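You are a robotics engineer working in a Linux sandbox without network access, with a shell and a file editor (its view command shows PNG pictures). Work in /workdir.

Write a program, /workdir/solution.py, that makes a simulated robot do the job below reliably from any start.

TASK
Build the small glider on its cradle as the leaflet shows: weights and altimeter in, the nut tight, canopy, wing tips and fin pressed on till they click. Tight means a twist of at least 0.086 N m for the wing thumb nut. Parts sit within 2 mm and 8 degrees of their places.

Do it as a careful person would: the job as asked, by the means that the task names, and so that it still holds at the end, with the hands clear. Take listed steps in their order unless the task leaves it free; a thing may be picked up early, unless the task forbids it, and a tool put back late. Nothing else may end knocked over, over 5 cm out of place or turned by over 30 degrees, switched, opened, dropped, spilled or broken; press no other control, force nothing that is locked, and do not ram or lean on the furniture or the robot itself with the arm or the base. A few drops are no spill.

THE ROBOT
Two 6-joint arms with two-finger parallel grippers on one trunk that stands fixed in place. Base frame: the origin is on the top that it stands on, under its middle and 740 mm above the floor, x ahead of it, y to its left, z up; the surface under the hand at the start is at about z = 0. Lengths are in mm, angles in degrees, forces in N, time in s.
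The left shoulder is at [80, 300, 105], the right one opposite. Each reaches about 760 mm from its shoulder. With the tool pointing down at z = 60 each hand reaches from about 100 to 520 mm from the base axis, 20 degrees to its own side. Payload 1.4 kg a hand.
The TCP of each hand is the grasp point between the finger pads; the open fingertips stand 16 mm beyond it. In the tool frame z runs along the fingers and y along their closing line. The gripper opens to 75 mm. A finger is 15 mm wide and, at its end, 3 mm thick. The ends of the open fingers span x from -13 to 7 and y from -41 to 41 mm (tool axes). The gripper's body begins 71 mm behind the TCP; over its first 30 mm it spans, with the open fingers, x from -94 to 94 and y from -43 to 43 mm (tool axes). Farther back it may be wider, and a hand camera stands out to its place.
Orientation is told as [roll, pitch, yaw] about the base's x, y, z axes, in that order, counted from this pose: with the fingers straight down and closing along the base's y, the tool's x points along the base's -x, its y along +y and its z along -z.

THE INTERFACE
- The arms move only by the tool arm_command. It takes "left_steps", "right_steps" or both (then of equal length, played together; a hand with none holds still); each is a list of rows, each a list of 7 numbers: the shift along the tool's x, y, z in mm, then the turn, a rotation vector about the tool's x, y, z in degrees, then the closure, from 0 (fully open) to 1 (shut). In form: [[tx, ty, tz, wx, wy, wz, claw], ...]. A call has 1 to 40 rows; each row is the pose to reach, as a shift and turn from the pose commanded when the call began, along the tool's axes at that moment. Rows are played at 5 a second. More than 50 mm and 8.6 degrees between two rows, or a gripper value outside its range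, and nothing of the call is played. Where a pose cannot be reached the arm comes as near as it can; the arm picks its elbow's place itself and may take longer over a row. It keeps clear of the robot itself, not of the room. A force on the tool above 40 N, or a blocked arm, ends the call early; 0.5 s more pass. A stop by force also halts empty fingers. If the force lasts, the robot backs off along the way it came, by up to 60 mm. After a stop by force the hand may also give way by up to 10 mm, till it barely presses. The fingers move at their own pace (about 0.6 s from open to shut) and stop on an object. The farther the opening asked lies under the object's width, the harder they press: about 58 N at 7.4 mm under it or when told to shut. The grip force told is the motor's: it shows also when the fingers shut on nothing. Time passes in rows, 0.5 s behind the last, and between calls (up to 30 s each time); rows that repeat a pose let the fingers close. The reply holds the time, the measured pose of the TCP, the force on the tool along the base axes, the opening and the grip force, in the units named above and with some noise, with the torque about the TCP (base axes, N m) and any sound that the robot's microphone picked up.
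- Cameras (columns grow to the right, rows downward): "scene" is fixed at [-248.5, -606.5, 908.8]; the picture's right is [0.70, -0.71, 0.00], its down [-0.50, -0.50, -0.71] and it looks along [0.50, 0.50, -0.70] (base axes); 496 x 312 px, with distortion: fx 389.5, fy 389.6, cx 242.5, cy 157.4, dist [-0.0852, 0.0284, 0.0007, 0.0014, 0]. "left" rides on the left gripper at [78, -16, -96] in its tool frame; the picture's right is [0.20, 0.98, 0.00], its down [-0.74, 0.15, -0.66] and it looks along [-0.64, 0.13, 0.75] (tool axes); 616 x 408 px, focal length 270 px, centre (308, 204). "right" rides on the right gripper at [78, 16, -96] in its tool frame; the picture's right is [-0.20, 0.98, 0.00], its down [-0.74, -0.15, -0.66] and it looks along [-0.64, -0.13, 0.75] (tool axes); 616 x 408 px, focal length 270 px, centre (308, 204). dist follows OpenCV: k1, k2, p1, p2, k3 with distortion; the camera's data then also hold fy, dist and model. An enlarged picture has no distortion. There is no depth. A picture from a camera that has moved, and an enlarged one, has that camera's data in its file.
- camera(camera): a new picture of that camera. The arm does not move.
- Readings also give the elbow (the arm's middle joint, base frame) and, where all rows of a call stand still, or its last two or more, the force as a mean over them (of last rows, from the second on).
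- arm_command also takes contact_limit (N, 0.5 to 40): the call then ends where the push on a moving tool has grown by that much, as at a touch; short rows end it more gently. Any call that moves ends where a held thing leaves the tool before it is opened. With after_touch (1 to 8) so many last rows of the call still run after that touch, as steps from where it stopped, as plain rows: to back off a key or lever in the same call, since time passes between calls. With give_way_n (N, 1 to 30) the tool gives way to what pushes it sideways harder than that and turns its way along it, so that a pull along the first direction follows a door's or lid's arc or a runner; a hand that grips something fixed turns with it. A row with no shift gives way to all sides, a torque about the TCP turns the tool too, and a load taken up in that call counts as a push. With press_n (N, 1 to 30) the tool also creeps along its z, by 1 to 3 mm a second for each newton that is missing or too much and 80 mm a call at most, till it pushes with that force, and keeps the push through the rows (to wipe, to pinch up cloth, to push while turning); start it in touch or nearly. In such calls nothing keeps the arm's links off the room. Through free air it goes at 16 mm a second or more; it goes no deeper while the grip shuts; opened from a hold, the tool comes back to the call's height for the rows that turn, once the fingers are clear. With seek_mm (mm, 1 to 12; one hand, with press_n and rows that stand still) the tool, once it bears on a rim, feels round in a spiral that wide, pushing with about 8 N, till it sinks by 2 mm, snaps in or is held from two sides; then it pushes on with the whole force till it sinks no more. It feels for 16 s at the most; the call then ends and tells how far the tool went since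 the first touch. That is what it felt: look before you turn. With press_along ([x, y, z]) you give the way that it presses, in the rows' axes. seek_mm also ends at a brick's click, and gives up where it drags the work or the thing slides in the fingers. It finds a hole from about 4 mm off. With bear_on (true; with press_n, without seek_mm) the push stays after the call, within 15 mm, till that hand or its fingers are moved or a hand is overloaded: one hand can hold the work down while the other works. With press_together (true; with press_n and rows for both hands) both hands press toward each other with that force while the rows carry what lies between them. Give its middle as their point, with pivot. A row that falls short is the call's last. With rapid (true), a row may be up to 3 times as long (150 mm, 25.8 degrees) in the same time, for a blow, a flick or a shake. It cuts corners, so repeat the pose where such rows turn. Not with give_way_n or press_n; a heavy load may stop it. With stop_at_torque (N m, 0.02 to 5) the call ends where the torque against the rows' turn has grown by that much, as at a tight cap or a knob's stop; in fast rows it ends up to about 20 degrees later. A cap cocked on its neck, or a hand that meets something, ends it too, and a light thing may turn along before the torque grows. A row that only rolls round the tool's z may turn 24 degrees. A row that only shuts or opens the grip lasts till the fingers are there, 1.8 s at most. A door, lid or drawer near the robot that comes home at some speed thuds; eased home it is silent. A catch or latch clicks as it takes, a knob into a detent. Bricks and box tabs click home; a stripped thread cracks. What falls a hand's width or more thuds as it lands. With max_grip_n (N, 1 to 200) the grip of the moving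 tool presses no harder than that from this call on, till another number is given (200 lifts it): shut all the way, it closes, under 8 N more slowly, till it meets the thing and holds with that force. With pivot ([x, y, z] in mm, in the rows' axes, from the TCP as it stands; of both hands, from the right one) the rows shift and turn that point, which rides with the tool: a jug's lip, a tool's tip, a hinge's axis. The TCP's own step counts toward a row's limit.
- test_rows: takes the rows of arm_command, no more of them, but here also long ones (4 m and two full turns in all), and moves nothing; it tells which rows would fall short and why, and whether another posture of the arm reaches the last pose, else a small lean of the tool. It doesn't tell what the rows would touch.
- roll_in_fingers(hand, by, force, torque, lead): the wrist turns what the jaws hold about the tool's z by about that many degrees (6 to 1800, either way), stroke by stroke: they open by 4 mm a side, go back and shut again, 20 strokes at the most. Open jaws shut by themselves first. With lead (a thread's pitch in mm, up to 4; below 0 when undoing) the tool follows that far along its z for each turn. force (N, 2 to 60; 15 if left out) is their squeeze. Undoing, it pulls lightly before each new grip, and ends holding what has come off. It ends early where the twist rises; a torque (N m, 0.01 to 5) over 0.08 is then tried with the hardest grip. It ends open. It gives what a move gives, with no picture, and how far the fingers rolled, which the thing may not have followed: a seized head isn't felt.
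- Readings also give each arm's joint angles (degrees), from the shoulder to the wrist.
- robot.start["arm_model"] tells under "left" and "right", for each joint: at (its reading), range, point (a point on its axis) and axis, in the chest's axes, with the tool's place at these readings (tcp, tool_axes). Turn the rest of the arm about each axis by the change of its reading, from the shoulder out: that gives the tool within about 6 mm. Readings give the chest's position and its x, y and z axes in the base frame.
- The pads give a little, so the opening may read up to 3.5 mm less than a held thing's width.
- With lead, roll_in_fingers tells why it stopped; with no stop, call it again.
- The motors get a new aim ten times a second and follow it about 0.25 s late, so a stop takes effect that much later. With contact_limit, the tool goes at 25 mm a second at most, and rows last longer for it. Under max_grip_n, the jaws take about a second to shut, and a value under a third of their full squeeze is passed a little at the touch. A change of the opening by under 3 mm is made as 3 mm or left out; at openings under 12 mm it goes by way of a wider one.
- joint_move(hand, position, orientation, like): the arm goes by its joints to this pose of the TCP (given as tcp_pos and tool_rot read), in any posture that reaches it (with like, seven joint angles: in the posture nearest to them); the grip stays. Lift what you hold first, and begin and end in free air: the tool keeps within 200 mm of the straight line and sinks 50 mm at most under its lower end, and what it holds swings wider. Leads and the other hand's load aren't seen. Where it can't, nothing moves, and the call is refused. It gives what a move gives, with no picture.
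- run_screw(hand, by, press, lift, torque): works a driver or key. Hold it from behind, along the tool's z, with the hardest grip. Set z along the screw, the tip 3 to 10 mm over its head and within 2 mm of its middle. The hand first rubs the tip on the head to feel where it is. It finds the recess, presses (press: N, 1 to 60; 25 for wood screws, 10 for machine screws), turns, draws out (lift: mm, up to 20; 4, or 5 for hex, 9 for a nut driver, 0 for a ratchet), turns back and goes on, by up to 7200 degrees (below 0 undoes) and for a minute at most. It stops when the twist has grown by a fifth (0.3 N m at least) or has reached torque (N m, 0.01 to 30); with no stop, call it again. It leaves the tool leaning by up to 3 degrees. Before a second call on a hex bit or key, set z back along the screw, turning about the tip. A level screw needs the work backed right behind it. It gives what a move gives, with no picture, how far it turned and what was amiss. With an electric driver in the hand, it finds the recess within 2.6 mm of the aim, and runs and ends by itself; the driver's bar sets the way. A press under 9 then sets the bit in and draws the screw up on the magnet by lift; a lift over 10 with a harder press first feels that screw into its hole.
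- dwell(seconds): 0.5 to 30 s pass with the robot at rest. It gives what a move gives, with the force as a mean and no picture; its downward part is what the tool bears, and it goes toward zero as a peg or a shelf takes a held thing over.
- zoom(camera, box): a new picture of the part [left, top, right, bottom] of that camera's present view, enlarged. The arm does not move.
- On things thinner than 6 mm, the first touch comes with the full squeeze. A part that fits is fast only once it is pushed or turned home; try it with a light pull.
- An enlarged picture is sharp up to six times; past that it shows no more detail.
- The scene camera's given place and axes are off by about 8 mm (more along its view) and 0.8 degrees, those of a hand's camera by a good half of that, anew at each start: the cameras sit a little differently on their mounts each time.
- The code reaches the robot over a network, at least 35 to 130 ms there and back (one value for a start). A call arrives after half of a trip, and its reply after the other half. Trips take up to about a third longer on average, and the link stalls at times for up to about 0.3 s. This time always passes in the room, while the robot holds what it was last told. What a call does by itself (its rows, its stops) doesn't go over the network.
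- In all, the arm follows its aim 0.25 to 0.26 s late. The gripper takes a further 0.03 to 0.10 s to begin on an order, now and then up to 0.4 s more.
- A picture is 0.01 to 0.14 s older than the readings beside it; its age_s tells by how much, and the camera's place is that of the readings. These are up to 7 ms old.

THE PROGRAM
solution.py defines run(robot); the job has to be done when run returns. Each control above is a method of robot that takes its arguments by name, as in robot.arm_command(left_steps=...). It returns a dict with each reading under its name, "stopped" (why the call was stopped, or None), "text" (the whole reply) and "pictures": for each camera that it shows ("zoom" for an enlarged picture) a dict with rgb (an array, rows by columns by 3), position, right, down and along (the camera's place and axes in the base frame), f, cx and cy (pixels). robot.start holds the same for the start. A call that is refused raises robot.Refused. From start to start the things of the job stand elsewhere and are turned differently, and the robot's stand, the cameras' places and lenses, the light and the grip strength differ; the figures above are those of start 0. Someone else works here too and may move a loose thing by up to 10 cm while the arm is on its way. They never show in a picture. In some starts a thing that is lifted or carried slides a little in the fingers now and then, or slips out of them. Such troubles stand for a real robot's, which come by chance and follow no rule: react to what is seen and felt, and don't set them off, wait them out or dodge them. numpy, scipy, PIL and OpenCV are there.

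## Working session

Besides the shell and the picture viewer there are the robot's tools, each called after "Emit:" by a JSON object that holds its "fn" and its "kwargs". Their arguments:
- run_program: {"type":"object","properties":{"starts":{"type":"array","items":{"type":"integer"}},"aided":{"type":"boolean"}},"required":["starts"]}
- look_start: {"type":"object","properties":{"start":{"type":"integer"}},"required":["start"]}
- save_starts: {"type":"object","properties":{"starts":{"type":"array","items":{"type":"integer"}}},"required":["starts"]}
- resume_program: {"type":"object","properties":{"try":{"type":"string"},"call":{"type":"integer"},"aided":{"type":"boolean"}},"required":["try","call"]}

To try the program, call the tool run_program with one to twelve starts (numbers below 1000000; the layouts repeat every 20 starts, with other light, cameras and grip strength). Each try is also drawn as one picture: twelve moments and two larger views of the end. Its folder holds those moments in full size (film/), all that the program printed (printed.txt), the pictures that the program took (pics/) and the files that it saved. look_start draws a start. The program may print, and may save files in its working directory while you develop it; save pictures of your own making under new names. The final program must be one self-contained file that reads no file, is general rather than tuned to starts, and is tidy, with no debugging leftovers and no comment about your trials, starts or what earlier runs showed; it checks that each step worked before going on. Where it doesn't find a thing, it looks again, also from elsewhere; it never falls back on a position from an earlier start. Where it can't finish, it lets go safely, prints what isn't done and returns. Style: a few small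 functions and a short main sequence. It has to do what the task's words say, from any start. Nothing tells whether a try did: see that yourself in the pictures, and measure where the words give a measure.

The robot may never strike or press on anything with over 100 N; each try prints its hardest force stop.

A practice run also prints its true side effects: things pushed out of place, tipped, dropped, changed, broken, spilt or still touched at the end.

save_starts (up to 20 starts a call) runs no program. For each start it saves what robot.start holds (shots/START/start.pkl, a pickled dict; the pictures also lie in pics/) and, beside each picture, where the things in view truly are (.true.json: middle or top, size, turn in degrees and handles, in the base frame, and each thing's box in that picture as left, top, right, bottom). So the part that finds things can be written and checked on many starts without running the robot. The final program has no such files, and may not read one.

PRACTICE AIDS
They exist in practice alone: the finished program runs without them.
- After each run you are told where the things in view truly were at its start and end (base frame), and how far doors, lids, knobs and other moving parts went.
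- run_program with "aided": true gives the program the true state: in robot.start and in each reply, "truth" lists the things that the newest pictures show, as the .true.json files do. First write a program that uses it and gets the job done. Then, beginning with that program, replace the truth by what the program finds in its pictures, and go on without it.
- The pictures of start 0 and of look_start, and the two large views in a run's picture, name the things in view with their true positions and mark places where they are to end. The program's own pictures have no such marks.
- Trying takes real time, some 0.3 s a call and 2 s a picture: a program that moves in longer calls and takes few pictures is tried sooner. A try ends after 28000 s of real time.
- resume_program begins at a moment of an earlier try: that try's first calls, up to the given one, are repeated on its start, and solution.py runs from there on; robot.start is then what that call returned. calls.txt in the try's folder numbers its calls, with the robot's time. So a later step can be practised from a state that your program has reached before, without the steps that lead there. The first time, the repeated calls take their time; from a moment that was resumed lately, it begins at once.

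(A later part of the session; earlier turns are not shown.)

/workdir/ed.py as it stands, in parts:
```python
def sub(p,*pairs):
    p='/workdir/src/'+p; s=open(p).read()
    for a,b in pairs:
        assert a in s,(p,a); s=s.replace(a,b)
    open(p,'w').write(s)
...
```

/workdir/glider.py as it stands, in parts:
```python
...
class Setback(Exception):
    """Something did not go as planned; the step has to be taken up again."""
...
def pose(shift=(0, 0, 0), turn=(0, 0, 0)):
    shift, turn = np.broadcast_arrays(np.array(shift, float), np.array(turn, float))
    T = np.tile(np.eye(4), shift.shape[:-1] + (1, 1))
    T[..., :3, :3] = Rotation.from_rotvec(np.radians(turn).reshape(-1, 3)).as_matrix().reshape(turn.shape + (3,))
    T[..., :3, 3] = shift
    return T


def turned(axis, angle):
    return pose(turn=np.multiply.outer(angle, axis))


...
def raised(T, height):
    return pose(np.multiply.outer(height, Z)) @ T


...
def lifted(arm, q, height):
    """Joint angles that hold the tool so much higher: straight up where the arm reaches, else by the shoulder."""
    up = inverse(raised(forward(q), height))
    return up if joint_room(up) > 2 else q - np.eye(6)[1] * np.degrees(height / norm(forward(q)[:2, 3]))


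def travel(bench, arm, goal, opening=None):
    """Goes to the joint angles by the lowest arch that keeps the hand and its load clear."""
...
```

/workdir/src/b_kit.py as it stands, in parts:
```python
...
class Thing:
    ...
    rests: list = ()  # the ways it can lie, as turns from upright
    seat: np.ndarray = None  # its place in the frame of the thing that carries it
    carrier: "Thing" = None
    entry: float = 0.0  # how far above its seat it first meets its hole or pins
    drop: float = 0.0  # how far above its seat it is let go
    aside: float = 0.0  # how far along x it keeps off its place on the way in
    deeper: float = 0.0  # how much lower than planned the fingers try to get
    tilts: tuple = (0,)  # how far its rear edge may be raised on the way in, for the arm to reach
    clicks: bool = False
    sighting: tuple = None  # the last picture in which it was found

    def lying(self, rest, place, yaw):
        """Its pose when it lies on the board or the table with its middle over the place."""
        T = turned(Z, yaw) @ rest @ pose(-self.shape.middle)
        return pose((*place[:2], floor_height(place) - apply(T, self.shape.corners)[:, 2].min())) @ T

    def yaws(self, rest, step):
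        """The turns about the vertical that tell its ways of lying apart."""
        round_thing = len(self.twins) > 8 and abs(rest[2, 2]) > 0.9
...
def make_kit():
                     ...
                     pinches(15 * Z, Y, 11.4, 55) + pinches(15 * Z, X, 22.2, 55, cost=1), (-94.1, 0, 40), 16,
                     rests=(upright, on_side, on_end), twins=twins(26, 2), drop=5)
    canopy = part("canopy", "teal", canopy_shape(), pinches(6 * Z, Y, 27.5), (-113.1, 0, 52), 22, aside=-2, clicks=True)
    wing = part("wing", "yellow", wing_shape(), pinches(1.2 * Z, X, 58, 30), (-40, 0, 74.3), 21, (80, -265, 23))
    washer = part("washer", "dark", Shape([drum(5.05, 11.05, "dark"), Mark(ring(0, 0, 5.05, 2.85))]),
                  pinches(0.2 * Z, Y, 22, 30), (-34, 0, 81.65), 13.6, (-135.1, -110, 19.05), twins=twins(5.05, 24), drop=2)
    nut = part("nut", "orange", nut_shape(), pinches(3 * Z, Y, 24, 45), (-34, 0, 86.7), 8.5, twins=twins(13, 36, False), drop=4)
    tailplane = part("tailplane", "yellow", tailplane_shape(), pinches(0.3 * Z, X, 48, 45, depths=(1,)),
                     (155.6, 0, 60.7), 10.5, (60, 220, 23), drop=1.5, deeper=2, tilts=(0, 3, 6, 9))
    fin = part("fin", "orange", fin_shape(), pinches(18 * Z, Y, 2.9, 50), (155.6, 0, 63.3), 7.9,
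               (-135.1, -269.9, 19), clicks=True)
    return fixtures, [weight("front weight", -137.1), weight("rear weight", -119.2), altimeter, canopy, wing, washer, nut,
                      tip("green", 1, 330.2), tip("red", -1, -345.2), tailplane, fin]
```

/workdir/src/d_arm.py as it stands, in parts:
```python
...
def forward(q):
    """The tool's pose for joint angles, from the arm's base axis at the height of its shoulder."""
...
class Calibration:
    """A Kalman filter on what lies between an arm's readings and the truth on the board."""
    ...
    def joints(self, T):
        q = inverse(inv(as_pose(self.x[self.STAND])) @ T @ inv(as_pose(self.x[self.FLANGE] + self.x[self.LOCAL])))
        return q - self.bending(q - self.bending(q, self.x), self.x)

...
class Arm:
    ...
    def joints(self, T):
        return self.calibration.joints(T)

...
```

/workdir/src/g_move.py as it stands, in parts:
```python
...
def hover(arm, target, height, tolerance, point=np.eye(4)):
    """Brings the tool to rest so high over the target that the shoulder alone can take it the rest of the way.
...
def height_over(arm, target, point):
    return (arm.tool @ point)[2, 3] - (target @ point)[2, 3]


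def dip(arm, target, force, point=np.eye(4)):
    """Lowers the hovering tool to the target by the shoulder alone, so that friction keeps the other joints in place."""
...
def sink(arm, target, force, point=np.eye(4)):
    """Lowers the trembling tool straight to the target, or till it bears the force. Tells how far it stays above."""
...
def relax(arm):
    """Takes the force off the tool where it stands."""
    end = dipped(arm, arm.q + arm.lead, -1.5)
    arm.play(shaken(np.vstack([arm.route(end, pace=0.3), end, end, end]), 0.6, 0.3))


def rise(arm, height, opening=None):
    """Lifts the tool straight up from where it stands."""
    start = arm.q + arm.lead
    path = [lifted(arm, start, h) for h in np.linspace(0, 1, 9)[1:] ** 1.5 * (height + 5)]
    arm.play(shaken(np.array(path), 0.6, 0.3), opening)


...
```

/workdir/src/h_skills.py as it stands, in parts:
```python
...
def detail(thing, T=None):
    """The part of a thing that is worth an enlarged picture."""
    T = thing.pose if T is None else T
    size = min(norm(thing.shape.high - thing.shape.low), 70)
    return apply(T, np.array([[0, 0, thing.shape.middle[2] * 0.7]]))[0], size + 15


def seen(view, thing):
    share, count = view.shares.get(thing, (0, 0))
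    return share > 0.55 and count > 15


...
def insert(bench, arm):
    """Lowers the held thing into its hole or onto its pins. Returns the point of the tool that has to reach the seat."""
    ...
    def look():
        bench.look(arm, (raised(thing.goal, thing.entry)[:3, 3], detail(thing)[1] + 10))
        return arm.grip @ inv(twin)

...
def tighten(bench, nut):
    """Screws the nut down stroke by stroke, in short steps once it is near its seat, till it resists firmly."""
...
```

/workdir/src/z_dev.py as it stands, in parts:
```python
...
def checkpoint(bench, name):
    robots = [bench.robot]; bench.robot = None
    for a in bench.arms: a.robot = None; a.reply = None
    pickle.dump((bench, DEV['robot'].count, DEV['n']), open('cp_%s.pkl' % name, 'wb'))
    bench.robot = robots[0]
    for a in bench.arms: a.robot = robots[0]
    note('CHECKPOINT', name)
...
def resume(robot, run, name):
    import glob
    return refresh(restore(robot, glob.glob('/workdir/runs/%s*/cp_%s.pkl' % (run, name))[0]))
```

```bash
cd /workdir; cat src/g_move.py src/h_skills.py src/i_main.py src/z_dev.py; cat old/i_main_v1.py
```

```text
# ------------------------------------------------------------------------------------------------------ fine motions

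def pushing(arm, q, point):
    """By how much the aim has to lead the joints for each N that a point of the tool is to push down with."""
    lifts = apply(arm.calibration.tool(q[..., None, :] + 0.01 * np.eye(6)), point[None])[..., 0, 2]
    lifts = lifts - apply(arm.calibration.tool(q), point[None])[..., 2]
    return -np.degrees(lifts / 0.01) / STIFFNESS


def glide(arm, tools, force=0.0, **options):
    """Takes the tool through the poses, leading each joint by its friction, and pushes down meanwhile."""
    path = arm.joints(tools)
    path = path + arm.lead + FRICTION * np.tanh(np.gradient(path, axis=0) / 0.08) + force * pushing(arm, path, 16 * Z)
    arm.play(path, **options)


def shaken(path, first, last):
    """The path with a dying tremble on it, and a rest at its end."""
    tremble = np.linspace(first, last, len(path)) * (-1) ** np.arange(len(path))
    return [*(path + np.outer(tremble, SHAKE)), path[-1]]


def dipped(arm, q, height):
    """The joint angles after the shoulder alone has moved the tool down by so much."""
    return q + np.eye(6)[1] * np.degrees(height / (norm(forward(q)[:2, 3]) - SHOULDER))


def miss(arm, target, point):
    """By what step a frame that rides with the tool would miss its place, if the shoulder alone lowered it there."""
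    q = arm.q
    for _ in range(3):
        step = step_between(arm.calibration.tool(q) @ point, target @ point)
        q = dipped(arm, q, -step[2])
    return step


def hover(arm, target, height, tolerance, point=np.eye(4)):
    """Brings the tool to rest so high over the target that the shoulder alone can take it the rest of the way.

    Tells whether it was there already.
    """
    goal = dipped(arm, arm.joints(target), -height)
    for attempt in range(6):
        above = arm.tool[2, 3] - target[2, 3] - height
        error = miss(arm, target, point)
        note("   hover", attempt, error.round(2), "above %.1f" % above, "lead", arm.lead.round(2))
        if norm(error[:2]) < tolerance and norm(error[3:]) < 2.5 * tolerance + 0.5 and -3 < above < 4:
            return attempt == 0
        rows = int(np.clip(abs(above) / 2.5, 8, 16))
        share = np.minimum(np.arange(1, rows + 1) / (rows if above > 6 else 2), 1)
        arm.play(shaken(arm.aim + np.outer(share, goal + arm.lead - arm.aim), 1.3, 0.3))
        arm.lead = np.clip(arm.lead + 0.4 * (goal - arm.q), -2, 2)
    return False


def height_over(arm, target, point):
    return (arm.tool @ point)[2, 3] - (target @ point)[2, 3]


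def dip(arm, target, force, point=np.eye(4)):
    """Lowers the hovering tool to the target by the shoulder alone, so that friction keeps the other joints in place."""
    for _ in range(4):
        above = height_over(arm, target, point)
        note("   dip above %.1f" % above, step_between(arm.tool @ point, target @ point).round(1), arm.force, (arm.aim - arm.q).round(2))
        if above < 1 or arm.force[2] > force:
            break
        end = dipped(arm, arm.aim, max(above, 2))
        arm.play([*np.linspace(arm.aim, end, int(above / 2.5) + 2)[1:], end])
    arm.lead[1] = min(arm.aim[1] - arm.q[1], arm.lead[1] + 1)


def sink(arm, target, force, point=np.eye(4)):
    """Lowers the trembling tool straight to the target, or till it bears the force. Tells how far it stays above."""
    push, before = 0.0, np.inf
    for _ in range(14):
        above = height_over(arm, target, point)
        note("   sink above %.1f push %.1f" % (above, push), step_between(arm.tool @ point, target @ point).round(1), arm.force, (arm.aim - arm.q).round(2))
        if above < 0.8 or (before - above < 1 and (arm.force[2] > force or push > force + 3)):
            break
        push = push + 2.5 if before - above < 1.5 else max(push - 1, 0)
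        step = min(above, 3 if push else 7)
        end = arm.joints(raised(target, above - step)) + arm.lead + push * pushing(arm, arm.q, point[:3, 3])
        arm.play(shaken(np.linspace(arm.aim, end, 7)[1:], 1.2, 0.5))
        before = above
    return above


def clicked(arm):
    return "snap" in arm.heard or "click" in arm.heard


def press(arm, point, most):
    """Pushes straight down with a point of the tool, harder and harder, till it clicks."""
    start, give = arm.q + arm.lead, pushing(arm, arm.q, point)
    for force in range(6, most + 1, 3):
        if clicked(arm):
            break
        end = start + force * give
        arm.play([*np.linspace(arm.aim, end, 4)[1:], end])
        note("   press", force, arm.force, apply(arm.tool, point[None])[0].round(2))


def relax(arm):
    """Takes the force off the tool where it stands."""
    end = dipped(arm, arm.q + arm.lead, -1.5)
    arm.play(shaken(np.vstack([arm.route(end, pace=0.3), end, end, end]), 0.6, 0.3))


def rise(arm, height, opening=None):
    """Lifts the tool straight up from where it stands."""
    start = arm.q + arm.lead
    path = [lifted(arm, start, h) for h in np.linspace(0, 1, 9)[1:] ** 1.5 * (height + 5)]
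    arm.play(shaken(np.array(path), 0.6, 0.3), opening)


def grip(arm, opening, force=200):
    arm.play([arm.aim] * (5 if force == 200 else 6), opening, max_grip_n=force)


# ------------------------------------------------------------------------------------------------------------ skills

def park(bench, arm):
    q = np.array([arm.sign * 15, -15, 100, 80, 90, 0.0])
    if norm(arm.aim - q) > 1:
        travel(bench, arm, q)


def alone(bench, arm):
    """Clears the other arm out of this one's way."""
    for other in bench.arms:
        if other is not arm:
            park(bench, other)


def visit(bench, point, distance, bearings=(None,), but=None, details=()):
    """Looks at the point with the hand that sees it best, if it can be along one of the bearings."""
    options = [(*viewpoint(bench, arm, point, distance, bearing, but), arm) for arm in bench.arms for bearing in bearings if not arm.held]
    cost, q, arm = min(options, key=lambda option: option[0] + np.nan_to_num(norm(option[1] - option[2].q)) / 200)
    if np.isinf(cost):
        return None
    alone(bench, arm)
    travel(bench, arm, q, OPEN)
    return bench.look(arm, *details)


def get_ready(bench):
    """Raises the arms, and finds the cameras' places on the hands and the board's place before the robot."""
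    for arm in bench.arms:
        arm.play(arm.route(lifted(arm, arm.q, 60)))
        for bearing in (-35, -50, -20, -5):
            arm.calibration = Calibration(np.r_[arm.base[:3, 3] - [390, -70, 0], 0, 0, 0], [45, 65, 3, 0.7, 0.7, 2])
            arm.jump(np.array([arm.sign * bearing, -8, 88, 82, 90, 0.0]))
            if bearing == -35:
                bench.calibrate_mount(arm)
            if bench.look(arm).trust > 0.55:
                break
        else:
            raise Setback("the board is not to be seen")
        park(bench, arm)
    middle = np.mean([arm.calibration.x[Calibration.STAND][:3] - arm.base[:3, 3] for arm in bench.arms], 0)
    bench.fixtures.append(Thing("camera mast", mast_shape(), pose(middle), STILL))


def inspect(bench, thing):
    """Takes a close look at a loose thing from its side, to be sure how it lies. Forgets it if it is not there."""
    place, side = thing.middle, thing.pose[:3, 1]
    bearings = [[None], [side, -side]][len(thing.twins) == 1], [X, Y], [-Y, -X], [Y], [-Y]
    for choices in bearings:
        view = visit(bench, place, 210, choices, thing)
        thing.pose = None
        if view and view.trust > 0.55 and bench.find(view, thing) > 0.7:
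            return True
    thing.pose = thing.sighting = None
    return False


def survey(bench, wanted):
    """Searches the table for loose things, first where they were last seen."""
    points = [(-150, 80), (-150, 280), (-150, -120), (40, -100), (20, -330), (60, 100), (-280, 0), (-170, -330), (-300, 200),
              (-300, -200), (200, -250), (200, -60), (-60, 420)]
    for distance, bearings in ((290, [None]), (220, [Y, -Y])):
        for point in points:
            view = visit(bench, np.r_[point, BOARD_TOP], distance, bearings)
            spotted = [thing for thing in wanted if view and view.trust > 0.55 and bench.find(view, thing)]
            wanted = [thing for thing in wanted if not (thing in spotted and inspect(bench, thing))]
            if not wanted:
                return True
    return False


def detail(thing, T=None):
    """The part of a thing that is worth an enlarged picture."""
    T = thing.pose if T is None else T
    size = min(norm(thing.shape.high - thing.shape.low), 70)
    return apply(T, np.array([[0, 0, thing.shape.middle[2] * 0.7]]))[0], size + 15


def seen(view, thing):
    share, count = view.shares.get(thing, (0, 0))
    return share > 0.55 and count > 15


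def widest(bench, arm, thing, tool, width):
    """The opening that leaves the fingers most room between the thing and its neighbours."""
    openings = np.minimum(width + 2 * np.array([2.5, 4, 6, 9]), OPEN)
    points = [hand_points(arm, opening) for opening in openings]
    rooms = [clearance(bench.known(thing), tool[None], p, m - 3 * (p[:, 2] > 8))[0] for p, m in points]
    return openings[np.argmax(np.minimum(rooms, (openings - width) / 2) + openings / 50)]


def pick(bench, thing):
    """Takes the thing up. Returns the arm, and where the thing has to be put down (None: on its seat)."""
    arm, grasp, tool, relay = plan_carry(bench, thing)
    hold = inv(thing.pose) @ tool
    opening = widest(bench, arm, thing, tool, grasp.width)
    alone(bench, arm)
    travel(bench, arm, lifted(arm, arm.joints(tool), 40), opening)
    for tolerance in (2.0, 1.0):
        if not seen(bench.look(arm, detail(thing)), thing):
            raise Setback("it is not where it was")
        hover(arm, thing.pose @ hold, 18, tolerance)
    if sink(arm, raised(thing.pose @ hold, -thing.deeper), 6) > 3 + thing.deeper:
        rise(arm, 30)
        raise Setback("the fingers met something")
    grip(arm, 0)
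    note("gap", arm.gap, grasp.width)
    if not -4.5 < arm.gap - grasp.width < 2.5:
        grip(arm, opening)
        rise(arm, 30)
        raise Setback("the fingers did not close on it")
    arm.held, arm.grip = thing, inv(arm.tool) @ thing.pose
    arm.grip[1, 3] = inv(hold)[1, 3]
    arm.width, thing.slack = grasp.width, HELD * 1.5
    rise(arm, 30)
    view = bench.look(arm, detail(thing, arm.tool @ arm.grip))
    thing.slack = HELD
    return arm, relay


def let_go(bench, arm, slack):
    thing = arm.held
    thing.pose, thing.slack, arm.held = arm.tool @ arm.grip, slack, None
    grip(arm, min(arm.width + 2 * SPARE, OPEN))
    rise(arm, 30)


def best_twin(bench, arm, T, rise):
    """The cost of having the held thing at the pose T or one that looks the same, and the tool's pose for it."""
    cost, tools = grasp_options(bench, arm, arm.held, T, rise, [Grasp(inv(arm.grip), arm.width, 0)])
    return cost[0], tools[0]


def put_down(bench, arm, place):
    thing = arm.held
    hold = inv(place) @ raised(best_twin(bench, arm, raised(place, 3), 25)[1], -3)
    travel(bench, arm, lifted(arm, arm.joints(place @ hold), 30))
    bench.look(arm)
    hover(arm, place @ hold, 12, 2.0)
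    sink(arm, raised(place @ hold, -1), 5)
    relax(arm)
    let_go(bench, arm, LYING * 1.5)
    thing.pose = nudged(thing.pose, step_between(thing.pose, place @ hold @ arm.grip) * [0, 0, 1, 1, 1, 0])
    thing.sighting = None


def insert(bench, arm):
    """Lowers the held thing into its hole or onto its pins. Returns the point of the tool that has to reach the seat."""
    thing, spare = arm.held, arm.held.drop + 2
    options = [(*best_twin(bench, arm, raised(thing.tilted(tilt), spare), thing.entry - spare + 12), tilt) for tilt in thing.tilts]
    cost, tool, _ = min(options, key=lambda option: option[0] + option[2] / 4)
    note("seat", [(round(o[0], 1), o[2]) for o in options])
    if np.isinf(cost):
        raise Setback("it cannot be placed as it is held")
    twin = inv(raised(thing.goal, spare)) @ tool @ arm.grip

    def target(shift, height):
        return pose(shift + height * Z) @ thing.goal @ twin @ inv(arm.grip)

    def look():
        bench.look(arm, (raised(thing.goal, thing.entry)[:3, 3], detail(thing)[1] + 10))
        return arm.grip @ inv(twin)

    travel(bench, arm, lifted(arm, arm.joints(target(0, thing.entry)), 28))
    for offset in 0.8 * np.array([0 * X, 0 * X, X, -X, Y, -Y]):
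        shift = offset + thing.aside * X
        for tolerance in (1.0, 0.6, 0.7, 0.8):
            point = look()
            if hover(arm, target(shift, thing.entry), 7, tolerance, point):
                break
        arm.heard = ""
        dip(arm, target(shift, thing.entry - 3), 6, point)
        sink(arm, target(-thing.aside / 2 * X, thing.drop), 7, point)
        point = look()
        level = (arm.tool @ point)[2, 3] - thing.goal[2, 3]
        note("insert", step_between(thing.goal, arm.tool @ point).round(2))
        if level < thing.drop + 2.5 + 2.5 * thing.clicks:
            return point[:3, 3]
        rise(arm, thing.entry - level + 10)
    raise Setback("it does not go in")


def best_stroke(bench, nut):
    """The arm that can turn the nut farthest in one go, and the tool's poses on that way in the nut's frame."""
    yaws, options = np.arange(360, -360, -7.5), []
    for arm, lean in itertools.product(bench.arms, range(-30, 31, 5)):
        tools = turned(Z, yaws) @ pose(5 * Z, 180 * Y) @ turned(Y, lean) @ pose((0.6, 0, -16))
        usable = arm.room(nut.goal @ tools) > 6
        usable &= clearance(bench.known(nut), nut.goal @ tools, *hand_points(arm, 40)) > 1
        ends = np.flatnonzero(~np.r_[False, usable, False])
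        k = np.diff(ends).argmax()
        options.append((np.diff(ends)[k] - (lean / 10) ** 2, arm, tools[ends[k]:ends[k + 1] - 1]))
    return max(options, key=lambda option: option[0])[1:]


def twist(arm):
    """The torque against tightening in N m, friction included: the mean of the reading and of the last joint's lag."""
    return (arm.reply[arm.side + "_moment"][2] + (arm.aim - arm.q)[5] * STIFFNESS[5] / 1000) / 2


def tighten(bench, nut):
    """Screws the nut down stroke by stroke, in short steps once it is near its seat, till it resists firmly."""
    arm, stroke = best_stroke(bench, nut)
    note('stroke', arm.side, len(stroke), arm.joints(nut.goal @ stroke[[0, -1]]).round(0))
    axis, idle = pose(nut.goal[:3, 3] * [1, 1, 0]), [0.075]
    alone(bench, arm)
    travel(bench, arm, lifted(arm, arm.joints(raised(axis, nut.pose[2, 3]) @ stroke[0]), 25), 40)
    bench.look(arm)
    hover(arm, raised(axis, nut.pose[2, 3]) @ stroke[0], 12, 2)
    for _ in range(int(4000 / 7.5 / len(stroke))):
        if not seen(bench.look(arm, detail(nut)), nut):
            raise Setback("it has left the bolt")
        level = nut.pose[2, 3] - nut.goal[2, 3]
        note('level', level, step_between(nut.goal, nut.pose), step_between(axis, nut.goal))
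        hover(arm, raised(axis, nut.pose[2, 3]) @ stroke[0], 0, 1.6)
        grip(arm, 0, 35)
        tools = raised(axis, (arm.tool @ inv(stroke[0]))[2, 3]) @ stroke
        for piece in np.array_split(tools[1:], 1 if level > 2.2 else (len(tools) - 1) // 3):
            glide(arm, piece, 5)
            tight = twist(arm) > np.median(idle) + 0.14
            note('turned', round(twist(arm), 3), arm.gap, arm.force, arm.reply[arm.side + '_moment'], (arm.aim - arm.q).round(2), step_between(piece[-1], arm.tool).round(1))
            if tight:
                break
            idle.append(twist(arm))
        glide(arm, piece[[-1, -1]])
        grip(arm, 40)
        if tight and level < 2.5:
            return rise(arm, 30)
        glide(arm, raised(axis, nut.pose[2, 3] + 1) @ stroke[::-1])
    raise Setback("it does not get tight")
def carry(bench, thing):
    for leg in range(4):
        arm, relay = pick(bench, thing)
        checkpoint(bench, 'held%d_%d' % (bench.parts.index(thing), leg))
        if relay is None:
            return arm
        put_down(bench, arm, relay)
        inspect(bench, thing)


def mount(bench, thing):
    arm = next((a for a in bench.arms if a.held), None) or carry(bench, thing)
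    point = insert(bench, arm)
    checkpoint(bench, 'in%d' % bench.parts.index(thing))
    if thing.clicks:
        press(arm, point, 33)
    relax(arm)
    let_go(bench, arm, np.array([0.5, 0.5, 1, 1, 1, 2]))
    thing.pose = raised(thing.goal, 4.5 * (thing.name == "nut"))
    bench.look(arm, detail(thing))
    note('seated', step_between(thing.goal, thing.pose))
    thing.slack = MOUNTED
    checkpoint(bench, 'done%d' % bench.parts.index(thing))


def run(robot):
    bench = resume(robot, '027', 'stroke8')
    tighten(bench, bench.parts[6])
    checkpoint(bench, 'tight')
    for thing in bench.parts[7:]:
        mount(bench, thing)


# DEV
import os, pickle, time
np.set_printoptions(linewidth=200, suppress=True, precision=2)
DEV = dict(n=0, dir='dbg', quiet=False, robot=None)
def overlay(picture, camera, items, hand=()):
    im = (255 * (picture.rgb / 255.) ** 0.75).astype(np.uint8)
    items = list(items) + [(a, b) for a, b, _ in hand]
    for i, (sh, T) in enumerate(items):
        for u in visible_edges(picture, camera, sh, T, [(a, b, 0) for j, (a, b) in enumerate(items) if j != i], 4)['uv']:
            x, y = np.rint(u).astype(int); im[y, x] = (255, 0, 255)
    return im[::-1, ::-1]
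def save(ims, tag):
    os.makedirs(DEV['dir'], exist_ok=True); DEV['n'] += 1
    cv2.imwrite('%s/%03d.jpg' % (DEV['dir'], DEV['n']), np.hstack(ims)[..., ::-1], [cv2.IMWRITE_JPEG_QUALITY, 93]); return '#%d' % DEV['n']
def note(*a, picture=None):
    if picture:
        view, pic, thing, T = picture; a += (save([overlay(pic, view.camera, [(thing.shape, T)])], 'find'),)
    if not DEV['quiet']: print('[%d]' % getattr(DEV['robot'], 'count', 0), *a, flush=True, file=DEV.get('log'))
_look = Bench.look
def look(self, arm, *details):
    before = arm.tool; grip = arm.grip
    v = _look(self, arm, *details)
    tag = save([overlay(p, v.camera, [(t.shape, t.pose) for t in self.known()], v.hand) for p in v.pictures], 'look')
    note(' look', tag, arm.side[0], 'trust %.2f' % v.trust, step_between(before, arm.tool).round(1), ' '.join('%s:%.2f/%d' % (t.name[:5], s, n) for t, (s, n) in v.shares.items() if n > 15 and (s < 0.7 or t is arm.held)),
         ('grip ' + str(step_between(grip, arm.grip).round(1))) if arm.held else '')
    return v
Bench.look = look
class Recorder:
    def __init__(s, robot):
        s.robot, s.start, s.Refused, s.count = robot, robot.start, robot.Refused, 0
        s.file = open('rec.pkl', 'wb'); pickle.dump(robot.start, s.file)
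    def __getattr__(s, name):
        def call(**kw):
            r = getattr(s.robot, name)(**kw); s.count += 1
            pickle.dump((name, kw, r), s.file); s.file.flush()
            extra = {k: v for k, v in r.items() if not k.startswith(('left', 'right', 'chest')) and k not in ('text', 'clock', 'pictures', 'truth', 'moving') and v}
            if extra: note('REPLY', name, extra, [l for l in r['text'].split('\n') if not l.startswith(('left', 'right', 'chest', 'clock'))])
            return r
        return call
if 'run' in globals():
    _run = run
    def run(robot):
        DEV['robot'] = Recorder(robot); t = time.time(); DEV['log'] = open('log.txt', 'w')
        try: _run(DEV['robot'])
        finally: print('real %.0f s, cpu %.0f s' % (time.time() - t, time.process_time()))

def checkpoint(bench, name):
    robots = [bench.robot]; bench.robot = None
    for a in bench.arms: a.robot = None; a.reply = None
    pickle.dump((bench, DEV['robot'].count, DEV['n']), open('cp_%s.pkl' % name, 'wb'))
    bench.robot = robots[0]
    for a in bench.arms: a.robot = robots[0]
    note('CHECKPOINT', name)
def restore(robot, path):
    bench, count, n = pickle.load(open(path, 'rb')); bench.robot = robot; robot.count = count; DEV['n'] = n
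    for a in bench.arms:
        a.robot = robot; a.heard = ''
        if 'left_tcp_pos' in robot.start:
            q = a.q; a.note(robot.start); assert norm(q - a.q) < 1.5, 'wrong moment'
    return bench
def refresh(bench):
    fixtures, parts = make_kit()
    for old, new in zip(bench.fixtures[:3] + bench.parts, fixtures + parts):
        for k, v in vars(new).items():
            if k not in ('pose', 'slack', 'carrier', 'sighting', 'done') or k not in vars(old): setattr(old, k, v)
    return bench
def resume(robot, run, name):
    import glob
    return refresh(restore(robot, glob.glob('/workdir/runs/%s*/cp_%s.pkl' % (run, name))[0]))
def carry(bench, thing):
    for leg in range(4):
        arm, relay = pick(bench, thing)
        checkpoint(bench, 'held%d_%d' % (bench.parts.index(thing), leg))
        if relay is None:
            return arm
        put_down(bench, arm, relay)
        inspect(bench, thing)


def run(robot):
    bench = Bench(robot)
    get_ready(bench)
    checkpoint(bench, 'ready')
    survey(bench, [thing for thing in bench.parts if thing.pose is None])
    checkpoint(bench, 'survey')
    for thing in bench.parts[:3]:
        arm = carry(bench, thing)
        insert(bench, arm)
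        checkpoint(bench, 'in%d' % bench.parts.index(thing))
        relax(arm)
        let_go(bench, arm, np.array([0.5, 0.5, 4, 1, 1, 2]))
        thing.pose = thing.goal
        bench.look(arm, detail(thing))
        note('seated', step_between(thing.goal, thing.pose))
        checkpoint(bench, 'done%d' % bench.parts.index(thing))
```

```bash
cd /workdir; python lg.py 029 '.' 566 640 | cut -c1-200; cat lg.py g.py ed.py build.py rp.py tplan.py
```

```text
[566] look #104 r trust 0.93 [-0.5 -0.3 -1. -0.2 0.1 0.1]
[566] seated [-0.13 0.48 0.97 0.5 -1.67 0.05]
[566] CHECKPOINT done8
[566] plan tailplane 3.7 0.5 2.6 0.6 0.5
[570] look #105 r trust 0.96 [0.5 -2.8 -0.7 0.4 0.2 0. ]
[570] hover 0 [-2.43 8.58 -0.03 2.66 -2.65 0.81] above 26.3 lead [-0.13 0.5 -0.34 0.1 -0.02 -0.02]
[571] hover 1 [0.19 2.22 -0. 0.33 -0.18 0.04] above -11.4 lead [-0.08 0.1 -0.37 -0.08 -0.04 0.03]
[572] hover 2 [-1.2 -0.37 -0.01 0. 0.22 0.19] above -6.0 lead [-0.08 -0.18 -0.28 -0.05 -0.13 0. ]
[573] hover 3 [0.34 -0.58 -0.01 -0.2 0.13 -0.06] above -6.1 lead [-0.1 -0.3 -0.52 0.18 -0.12 -0. ]
[574] hover 4 [-1.67 -1.5 -0.02 -0.16 0.17 -0.06] above 6.0 lead [-0.09 -0.28 -0.11 0.08 -0.11 0.03]
[575] hover 5 [0.87 0.3 -0.02 0.21 -0.24 -0.05] above 2.2 lead [-0.1 -0.24 0.08 -0.16 -0.09 0.03]
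[577] look #106 r trust 0.97 [-1.1 1.7 -0.1 0. -0. 0.2]
[577] hover 0 [2.07 -2.36 -0.01 0.35 -0.05 -0.25] above 1.9 lead [-0.1 -0.24 0.08 -0.16 -0.09 0.03]
[578] hover 1 [-0.08 -0.26 -0.01 -0.04 0.29 0.05] above -6.1 lead [-0.13 -0.37 -0.14 0.05 -0.18 0.03]
[579] hover 2 [-0.89 0.3 -0.01 -0. 0.05 0.06] above -2.9 lead [-0.1 -0.5 -0.08 0.03 -0.19 0.05]
[579] sink above 17.1 push 0.0 [-1.8 -0.8 -17.1 -1.1 1.1 0.1] [-0.6 -0.2 -0.7] [-0.05 -0.7 0.02 -0. -0.2 0.07]
[580] sink above 22.6 push 0.0 [-0.1 -0.8 -22.6 -0.9 0.8 -0. ] [-0.7 -0.3 0.4] [-0.13 0.87 -0.25 0.08 -0.18 0.02]
[581] sink above 15.4 push 2.5 [4.1 4.9 -15.4 1.4 -0.8 0.1] [1.6 0.5 0. ] [-0.19 0.72 -0.25 0.26 -0.04 0.03]
[582] sink above 10.5 push 1.5 [2.7 2.3 -10.5 0.9 -0.5 -0. ] [2.2 1.7 1. ] [-0.22 -0.06 0.53 -0.43 -0.13 0.1 ]
[583] sink above 4.0 push 0.5 [1.6 2.1 -4. 0.7 -0.5 0.1] [1.7 2.5 0.8] [-0.12 -0.5 -0.06 -0.3 -0.24 0.02]
[584] sink above 2.6 push 0.0 [-0.7 -0.9 -2.6 -0.1 0.1 -0.1] [1.3 1.6 0.9] [-0.11 -0.78 1. -0.66 -0.17 0.16]
[585] sink above -9.0 push 2.5 [3.2 4.1 9. 1.2 -0.8 0. ] [3.3 2.9 0.8] [-0.12 0.33 -0.67 1.11 0.17 0.1 ]
[586] gap 47.4 48
[589] look #107 r trust 0.93 [0.2 -0.4 0.6 -0.1 0. -0. ] tailp:1.00/352 grip [-0.4 -0.4 0.1 -0.3 -0.3 0.1]
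[589] CHECKPOINT held9_0
[589] seat [(np.float64(9.5), 0), (np.float64(9.5), 3), (np.float64(inf), 6), (np.float64(inf), 9)]
[592] look #108 r trust 0.94 [-0.2 1.3 -0.1 0.1 -0. 0.1] tailp:1.00/316 grip [0.2 -0. -0.3 0.2 0.2 0.2]
[592] hover 0 [1.76 -0.87 -0.01 1.34 -2.9 0.18] above 25.0 lead [-0.1 -0.5 -0.08 0.03 -0.19 0.05]
[593] hover 1 [1.26 0.2 -0. 0.03 -0.12 0.05] above -2.3 lead [-0.11 -0.48 -0.29 0.09 -0.19 0.01]
[594] hover 2 [0.34 -0.18 -0. -0.11 -0.09 -0.11] above 2.6 lead [-0.1 -0.36 -0.27 0.04 -0.13 0.05]
[596] look #109 r trust 0.91 [0.7 -0.7 -0.5 -0. 0. -0.1] tailp:0.99/340 grip [-0.1 0. 0.2 0.1 -0.1 -0.2]
[596] hover 0 [-0.24 -0.04 -0. -0.08 0.09 -0.17] above 1.8 lead [-0.1 -0.36 -0.27 0.04 -0.13 0.05]
[596] dip above 11.9 [-0.6 -0.2 -11.9 -0.4 1.1 -0.2] [-1.6 -0.2 -0.1] [-0.09 -0.19 -0.23 -0.03 -0.03 0.12]
[597] dip above 9.1 [-1.2 0.3 -9.1 -0.4 1. -0. ] [-0.1 -0.2 0.2] [-0.02 1.11 -0.76 0.53 -0.02 0.04]
[598] dip above 4.6 [-0.4 -0.1 -4.6 -0.2 0.3 -0. ] [0.3 -0.1 2.3] [-0.09 1.57 -0.64 0.36 -0.04 -0.05]
[599] dip above 4.1 [-0.2 -0.5 -4.1 -0.2 0.3 -0.2] [-2.5 -1.2 2.1] [-0.12 1.91 -0.42 0.15 0.02 0.1 ]
[600] sink above 9.6 push 0.0 [-0.5 -0.3 -9.6 -0.2 -0.1 -0.1] [-5.8 -1.8 2.4] [-0.06 1.87 0.41 -0.49 0.13 0.05]
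[601] sink above 10.4 push 0.0 [-0. -1.9 -10.4 -1.1 0.2 0.3] [0.4 -1.3 5.1] [-0.01 1.27 -0.03 0.03 0.75 -0.49]
[602] sink above 9.9 push 2.5 [-0. -0.5 -9.9 -0.6 -0. 0.2] [-2.4 0. 1.9] [0.02 1.75 0.21 0.8 1.49 -0.18]
[603] sink above 9.2 push 5.0 [0.3 -0.9 -9.2 -0.1 -0.2 0.2] [2.8 1.1 5.4] [-0.19 2.32 1.4 0.84 2.07 -0.37]
[604] sink above 8.0 push 7.5 [-0.3 1. -8. -0.3 -0.2 0.7] [2.8 1. 9.3] [0.1 3.54 1.14 2.03 3.25 -0.64]
[605] sink above 7.1 push 10.0 [0.5 0. -7.1 -0.3 -0.4 0.8] [0.9 -1.7 10.8] [0. 4.5 1.54 2.76 4.42 -0.91]
[607] look #110 r trust 0.91 [0.8 -0.1 3.4 0.5 -0.1 -0.1] tailp:0.97/335 grip [-0.1 -0. 0.1 0.1 -0.1 -0.1]
[607] insert [0.53 0.42 12.67 0.93 0.04 -0.71]
[610] look #111 r trust 0.92 [-0.2 -1.1 -3.1 -0.5 0. -0. ] tailp:1.00/339 grip [-0. -0. 0. -0. 0. 0.]
[610] hover 0 [-0.1 0.6 -0. -0.39 -1.58 1.09] above 3.9 lead [-0.1 0.64 -0.27 0.04 -0.13 0.05]
[610] dip above 14.1 [-0.5 0.4 -14.1 -0.8 -0.4 1.1] [0.7 -0.1 -0.5] [-0.06 0.91 -0.93 0.74 0.2 -0.34]
[611] dip above 6.3 [-0.5 1.3 -6.3 -0.5 -1.3 1. ] [-4. -1.1 -0.9] [0.05 1.48 -0.68 0.44 0.28 -0.08]
[612] dip above 5.9 [-0.6 1. -5.9 -0.4 -1.4 0.9] [-2.5 -1.1 2.2] [0.01 1.84 -0.07 0.01 0.24 -0.07]
[613] dip above 5.2 [-0.4 0.3 -5.2 -0.4 -1.4 1. ] [1.3 -1.4 5.3] [-0.08 2.56 -0.3 0.28 0.21 -0.19]
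[614] sink above 10.4 push 0.0 [-1.2 1. -10.4 -0.3 -1.7 1. ] [-1.2 -1.2 5.4] [0.04 2.53 0.68 -0.45 0.24 -0.08]
[615] sink above 9.5 push 0.0 [-0.5 -0.1 -9.5 -1.2 -0.5 0.5] [3.9 0.4 6.6] [0.3 1.63 0.75 -0.71 1.07 -0.46]
[616] sink above 7.9 push 2.5 [-0.5 0.2 -7.9 -0.7 -0.2 0.1] [0.9 -0.6 6.5] [0.16 2.52 0.34 0.66 1.67 -0.02]
[617] sink above 7.5 push 1.5 [-0.5 -0.2 -7.5 -0.5 -0.1 0.1] [-2.1 -0.7 4.9] [0.05 2.08 0.64 0. 1. -0.02]
[618] sink above 5.0 push 4.0 [0. 0.1 -5. -0.2 -0.2 0.1] [-6.4 -2. 5.8] [-0.03 2.99 0.73 0.89 1.76 -0.07]
[619] sink above 5.5 push 3.0 [-0.5 0.4 -5.5 -0.4 -0.1 0.1] [-3.1 -1.5 6. ] [0.09 2.6 1.17 0.07 1.53 0.06]
[620] sink above 4.5 push 5.5 [-0.2 0.9 -4.5 -0.3 0.2 0. ] [-3.1 -2.2 7.1] [0.08 3.95 0.58 1.53 2.42 0.15]
[622] look #112 r trust 0.72 [0.4 0.6 2.7 0.3 -0.2 0. ] fusel:0.62/213 wing:0.20/60 green:0.12/45 tailp:0.97/338 grip [0. 0. 0. 0.1 -0. -0.1]
[622] insert [1.07 -1.66 7.61 1.08 -0.26 -0.1 ]
[625] look #113 r trust 0.91 [-0.6 0.2 -2.4 -0.3 0.2 0.1] tailp:1.00/342 grip [0. -0. -0. -0.1 0. 0.1]
[625] hover 0 [2.44 1.17 -0. -0.33 -1.34 0.08] above 0.5 lead [-0.1 1.64 -0.27 0.04 -0.13 0.05]
[626] hover 1 [0.03 0.03 -0. -0.24 -0.14 -0.07] above -4.3 lead [-0.06 1.4 -0.22 -0.01 -0. 0.1 ]
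[627] hover 2 [0.42 -0.8 -0. -0.54 -0.1 0.26] above -4.6 lead [-0.04 1.37 -0.6 0.33 0.19 -0.06]
[628] hover 3 [0.13 -0.13 -0. -0.1 -0.08 0.06] above -3.4 lead [-0.03 1.24 -0.64 0.37 0.23 -0.1 ]
[629] hover 4 [0.03 -0.17 -0. 0.27 0.14 -0.03] above -3.7 lead [-0.08 1.07 -0.61 0.35 0.11 -0.1 ]
[630] hover 5 [-0.34 -0.29 -0. 0.17 0.12 -0.13] above -3.6 lead [-0.11 0.84 -0.46 0.26 0.03 -0.05]
[633] look #114 r trust 0.91 [-0. -0.1 -0.2 -0. -0. -0. ] tailp:0.98/338 grip [-0. 0. -0. 0. -0. -0.]
[633] hover 0 [0.74 -0.16 -0. 0.11 -0.23 -0.07] above -1.3 lead [-0.11 0.81 -0.48 0.15 0.08 -0.02]
[634] hover 1 [-1.47 -0.11 -0. 0.04 0.31 0.06] above -2.7 lead [-0.11 0.67 -0.43 0.25 0.02 -0.04]
[635] hover 2 [0.72 -0.49 -0. 0.09 0.03 -0.14] above -4.2 lead [-0.15 0.51 -0.48 0.25 -0.01 -0.01]
[636] hover 3 [0.25 1.2 -0. 0.16 -0.08 0.13] above -2.5 lead [-0.12 0.44 -0.53 0.21 -0.06 -0.02]
[637] hover 4 [0.41 -0.08 -0. 0.07 0.01 -0.14] above -2.1 lead [-0.14 0.35 -0.52 0.16 -0.08 0.03]
[639] look #115 r trust 0.92 [0.5 -0.7 0.2 -0. -0. -0.1] tailp:0.98/338 grip [0. 0. 0. 0. -0. -0.]
[639] hover 0 [-0. 0.75 -0. 0. 0.1 -0.18] above -1.7 lead [-0.14 0.35 -0.52 0.16 -0.08 0.03]
[640] hover 1 [-1.5 1.07 -0. 0.1 0.1 0.22] above 0.5 lead [-0.09 0.32 -0.4 0.15 -0.14 0. ]
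# lg.py RUN [regex to keep] [from call] [to call]
import sys,glob,re
d=sorted(glob.glob('/workdir/runs/%s*'%sys.argv[1]))[-1]
pat=sys.argv[2] if len(sys.argv)>2 and sys.argv[2] else r'^\[\d+\] \S'
lo=int(sys.argv[3]) if len(sys.argv)>3 else 0; hi=int(sys.argv[4]) if len(sys.argv)>4 else 10**9
for l in open(d+'/log.txt'):
    m=re.match(r'\[(\d+)\]',l)
    if m and lo<=int(m[1])<=hi and re.search(pat,l) and ('travel' not in l or 'travel' in pat): print(re.sub(r' +',' ',l.rstrip()).replace('[ ','[')[:170])
# g.py RUN n1 n2 ... : stack dbg pictures into pics/a.png
import sys,glob,cv2,numpy as np
d=sorted(glob.glob('/workdir/runs/%s*'%sys.argv[1]))[-1]
ims=[cv2.imread('%s/dbg/%03d.jpg'%(d,int(n))) for n in sys.argv[2:]]
tiles=[im[:,k:k+616] for im in ims for k in range(0,im.shape[1],616)]
while len(tiles)%2: tiles.append(tiles[0]*0)
tiles=[cv2.resize(t,(616,408)) for t in tiles]
cv2.imwrite('/workdir/pics/a.png',np.vstack([np.hstack(tiles[k:k+2]) for k in range(0,len(tiles),2)]))
def sub(p,*pairs):
    p='/workdir/src/'+p; s=open(p).read()
    for a,b in pairs:
        assert a in s,(p,a); s=s.replace(a,b)
    open(p,'w').write(s)
def cut(p,start,end,new):
    p='/workdir/src/'+p; s=open(p).read(); i=s.index(start); j=s.index(end,i) if end else len(s)
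    open(p,'w').write(s[:i]+new+s[j:])
import glob,sys
src=''.join(open(f).read() for f in sorted(glob.glob('/workdir/src/[a-y]_*.py')))
open('/workdir/glider.py','w').write(src+open('/workdir/src/z_dev.py').read())
open('/workdir/solution.py','w').write("import sys, shutil\nshutil.copy('/workdir/glider.py', 'glider_used.py')\nsys.path.insert(0, '/workdir')\nfrom glider import run\n")
# offline replay: bench,robot=replay(run,checkpoint,first_call_of_run)
from glider import *
import glider, glob, rec
class Replay:
    def __init__(s,calls,count): s.calls=calls; s.count=count; s.start={}
    def __getattr__(s,name):
        def call(**kw):
            n,k,r=s.calls.pop(0); s.count+=1
            assert n==name,(n,name,s.count); s.kw=k
            return r
        return call
def replay(run,cp,first):
    data=rec.load(run)[1:]
    robot=Replay(data,0); bench=resume(robot,run,cp); robot.calls=data[robot.count-first:]
    DEV['robot']=robot; DEV['dir']='/workdir/pics/rp'
    return bench,robot
def advance(bench,robot):
    "plays recorded moves up to the next picture; returns the arm that takes it"
    while robot.calls[0][0]!='camera':
        n,k,r=robot.calls.pop(0); robot.count+=1
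        for a in bench.arms:
            if a.side+'_steps' in k or k.get('hand')==a.side: a.note(r)
    return bench.arms[robot.calls[0][1]['camera']=='right']
def relook(bench,robot):
    arm=advance(bench,robot); n=0
    while robot.calls[1+n][0]=='zoom': n+=1
    return arm,bench.look(arm,*[(np.zeros(3),50)]*n)
from glider import *
import json,sys,time
def setup(s):
    st=pickle.load(open(f'shots/{s}/start.pkl','rb'))
    class R: start=st
    b=Bench(R); th={}
    for c in ['scene','left','right']:
        for t in json.load(open(f'shots/{s}/pics/000_{c}.true.json'))['things']: th[(t['name'],tuple(t['centre']))]=t
    th=list(th.values()); F=np.array([t for t in th if 'fusel' in t['name']][0]['centre'])*[1,1,0]
    for a in b.arms: a.calibration=Calibration(np.r_[a.base[:3,3]-F,0,0,0],spread(1,1))
    W=[t for t in th if 'weight' in t['name']]
    for p in b.parts:
        if p.pose is None:
            t=(W.pop() if W else None) if 'weight' in p.name else ([t for t in th if p.name in t['name']] or [None])[0]
            if t: p.pose=p.lying(p.rests[1 if t['tilt'] else 0],np.array(t['centre'])-F,t['yaw']+90)
    return b,F
if __name__=='__main__':
  DEV['quiet']=True
  for s in map(int,sys.argv[1:]):
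    b,F=setup(s); out=[]; t0=time.time()
    for p in b.parts:
        txt=''
        for leg in range(4 if p.pose is not None else 0):
            try: arm,g,T,place=plan_carry(b,p)
            except Setback as e: txt+='FAIL'; break
            txt+='%s%d'%(arm.side[0],round(np.degrees(np.arccos(abs(g.tool[2,2])))))
            if place is None: break
            p.pose=place; txt+='>'
        p.pose=p.goal; out.append(p.name[:4]+':'+txt)
    print(s,F[:2],' '.join(out),'%.0fs'%(time.time()-t0),flush=True)
```

View /workdir/start0/pics/000_scene.png

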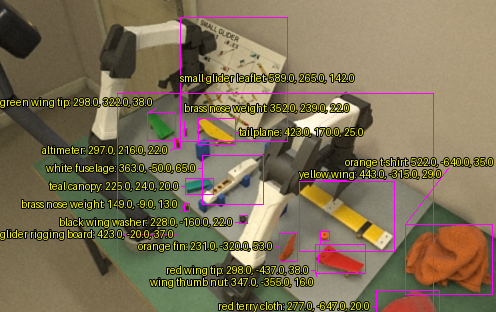

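```bash
cd /workdir; cat > e.py <<'EOF'
from ed import *
sub('h_skills.py', ('''    for tolerance in (2.0, 1.0):
        if not seen(bench.look(arm, detail(thing)), thing):
            raise Setback("it is not where it was")
        hover(arm, thing.pose @ hold, 18, tolerance)
    if sink(arm, raised(thing.pose @ hold, -thing.deeper), 6) > 3 + thing.deeper:
''','''    for height, tolerance in ((18, 2.0), (min(straight(arm), 14), 1.0)):
        if not seen(bench.look(arm, detail(thing)), thing):
            raise Setback("it is not where it was")
        hover(arm, raised(thing.pose @ hold, -thing.deeper), height, tolerance)
    if not -2.5 < dip(arm, raised(thing.pose @ hold, -thing.deeper), 7) < 2 + thing.deeper:
'''),
('''def best_stroke(''','''def steady(bench, arm):
    """Rests the shut fingers on the canopy, so that the nose stays down while the tail is pressed."""
    spot = bench.fixtures[2].pose[:3] @ [-105, 0, 71, 1]
    x, y, _ = spot - arm.calibration.x[Calibration.STAND][:3]
    tool = pose(spot) @ turned(Z, np.degrees(np.arctan2(y, x))) @ turned(Y, 150) @ pose((-5, 0, -16))
    travel(bench, arm, lifted(arm, arm.joints(tool), 25), 0)
    bench.look(arm)
    hover(arm, tool, 8, 2.5)
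    dip(arm, tool, 7)
    press(arm, 16 * Z, 9, 9)


def best_stroke('''))
sub('g_move.py', ('''def miss(arm''','''def straight(arm):
    """How far the shoulder alone can lower the tool before that takes it noticeably sideways."""
    x, y, z = forward(arm.q)[:3, 3]
    return max(2.2 * np.hypot(x, y) / (abs(z) + 1), 6)


def miss(arm'''),
('''so that friction keeps the other joints in place."""
    for _ in range(4):''','''so that friction keeps the other joints in place.

    Tells how far it stays above.
    """
    for _ in range(5):'''),
('''arm.lead[1] + 1)
''','''arm.lead[1] + 1)
    return height_over(arm, target, point)
'''),
('''def press(arm, point, most):''','''def press(arm, point, least, most):'''),
('range(6, most + 1, 3)','range(least, most + 1, 3)'))
sub('b_kit.py', ('''    clicks: bool = False
''','''    clicks: bool = False
    overhangs: bool = False  # a push on it would lift the glider's nose
'''), ('tilts=(0, 3, 6, 9))','tilts=(0, 3, 6, 9), overhangs=True)'), ('(-135.1, -269.9, 19), clicks=True)','(-135.1, -269.9, 19), clicks=True, overhangs=True)'))
sub('i_main.py', ('''    point = insert(bench, arm)
''','''    helper = next(a for a in bench.arms if a is not arm)
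    if thing.overhangs:
        steady(bench, helper)
        checkpoint(bench, 'steady%d' % bench.parts.index(thing))
    point = insert(bench, arm)
'''), ('point, 33','point, 6, 33'), ('''    thing.pose = raised(thing.goal, 4.5''','''    if thing.overhangs:
        relax(helper)
        rise(helper, 30)
    thing.pose = raised(thing.goal, 4.5'''),
('''    bench = resume(robot, '027', 'stroke8')
    tighten(bench, bench.parts[6])
    checkpoint(bench, 'tight')
    for thing in bench.parts[7:]:''','''    bench = resume(robot, '029', 'done8')
    for thing in bench.parts[9:]:'''))
EOF
python e.py; python build.py; python -c "import glider"
```

```text
(no output)
```

Emit:
{"fn": "resume_program", "kwargs": {"try": "runs/029_start0", "call": 566}}

```text
start 0: the program crashed; ended at 1044 s after 92 calls; force stops 0; side effects: none; picture: runs/030_start0/film.png
truly, at the start (base frame, mm): brass nose weight middle [149.0, -9.0, 13.0], turned 120.0 degrees; brass nose weight middle [352.0, 239.0, 22.0], turned 31.0 degrees; altimeter middle [297.0, 216.0, 22.0], turned 158.0 degrees; yellow wing middle [443.0, -315.0, 29.0], turned -90.0 degrees; black wing washer middle [228.0, -160.0, 22.0], turned -90.0 degrees; tailplane middle [423.0, 170.0, 25.0], turned -90.0 degrees; teal canopy middle [225.0, 24.0, 20.0], turned 65.0 degrees; wing thumb nut middle [347.0, -355.0, 16.0], turned 64.0 degrees; green wing tip middle [298.0, 322.0, 38.0], turned -90.0 degrees; red wing tip middle [298.0, -437.0, 38.0], turned -90.0 degrees; orange fin middle [231.0, -320.0, 53.0], turned -90.0 degrees; small glider leaflet middle [589.0, 265.0, 142.0], turned -90.0 degrees; white fuselage middle [363.0, -50.0, 65.0], turned -90.0 degrees; glider rigging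 board middle [423.0, -20.0, 37.0], turned -90.0 degrees; orange t-shirt middle [522.0, -640.0, 35.0], its own corners (two of the hem, then the upper outer ends) [[441.0, -635.0, 2.0], [517.0, -617.0, 1.0], [538.0, -738.0, 1.0], [461.0, -567.0, 3.0]], the middle of its top edge [614.0, -693.0, 2.0], 17% lying open; red terry cloth middle [277.0, -647.0, 20.0], its own corners [[267.0, -621.0, 3.0], [381.0, -622.0, 3.0], [390.0, -650.0, 3.0], [195.0, -580.0, 3.0]], 26% lying open
truly, at the end (base frame, mm): yellow wing middle [324.0, -50.0, 80.0], turned -89.0 degrees; tailplane middle [519.0, -49.0, 63.0], turned -90.0 degrees; teal canopy middle [250.0, -50.0, 63.0], turned -90.0 degrees; wing thumb nut middle [329.0, -50.0, 93.0], turned -18.0 degrees; green wing tip middle [320.0, 160.0, 97.0], turned -89.0 degrees; red wing tip middle [327.0, -260.0, 97.0], turned -89.0 degrees; orange fin middle [231.0, -320.0, 53.0], turned -90.0 degrees; white fuselage middle [363.0, -50.0, 65.0], turned -90.0 degrees; red terry cloth middle [277.0, -647.0, 20.0], its own corners [[267.0, -621.0, 3.0], [381.0, -622.0, 3.0], [390.0, -650.0, 3.0], [195.0, -580.0, 3.0]], 26% lying open; glider rigging board middle [423.0, -20.0, 37.0], turned -90.0 degrees; small glider leaflet middle [589.0, 265.0, 142.0], turned -90.0 degrees; orange t-shirt middle [522.0, -640.0, 35.0], its own corners (two of the hem, then the upper outer ends) [[441.0, -635.0, 2.0], [517.0, -617.0, 1.0], [538.0, -738.0, 1.0], [461.0, -567.0, 3.0]], the middle of its top edge [614.0, -693.0, 2.0], 17% lying open
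real 161 s, cpu 5 s
Traceback (most recent call last):
  File "/workdir/glider.py", line 1523, in run
    try: _run(DEV['robot'])
         ~~~~^^^^^^^^^^^^^^
  File "/workdir/glider.py", line 1477, in run
    mount(bench, thing)
    ~~~~~^^^^^^^^^^^^^^
  File "/workdir/glider.py", line 1453, in mount
    arm = next((a for a in bench.arms if a.held), None) or carry(bench, thing)
                                                           ~~~~~^^^^^^^^^^^^^^
  File "/workdir/glider.py", line 1444, in carry
    arm, relay = pick(bench, thing)
                 ~~~~^^^^^^^^^^^^^^
  File "/workdir/glider.py", line 1302, in pick
    if not -2.5 < dip(arm, raised(thing.pose @ hold, -thing.deeper), 7) < 2 + thing.deeper:
                  ~~~^^^^^^^^^^^^^^^^^^^^^^^^^^^^^^^^^^^^^^^^^^^^^^^^^^
  File "/workdir/glider.py", line 1147, in dip
    arm.play([*np.linspace(arm.aim, end, int(above / 2.5) + 2)[1:], end])
    ~~~~~~~~^^^^^^^^^^^^^^^^^^^^^^^^^^^^^^^^^^^^^^^^^^^^^^^^^^^^^^^^^^^^^
  File "/workdir/glider.py", line 725, in play
    raise Setback("the arm cannot reach there")
glider.Setback: the arm cannot reach there
```

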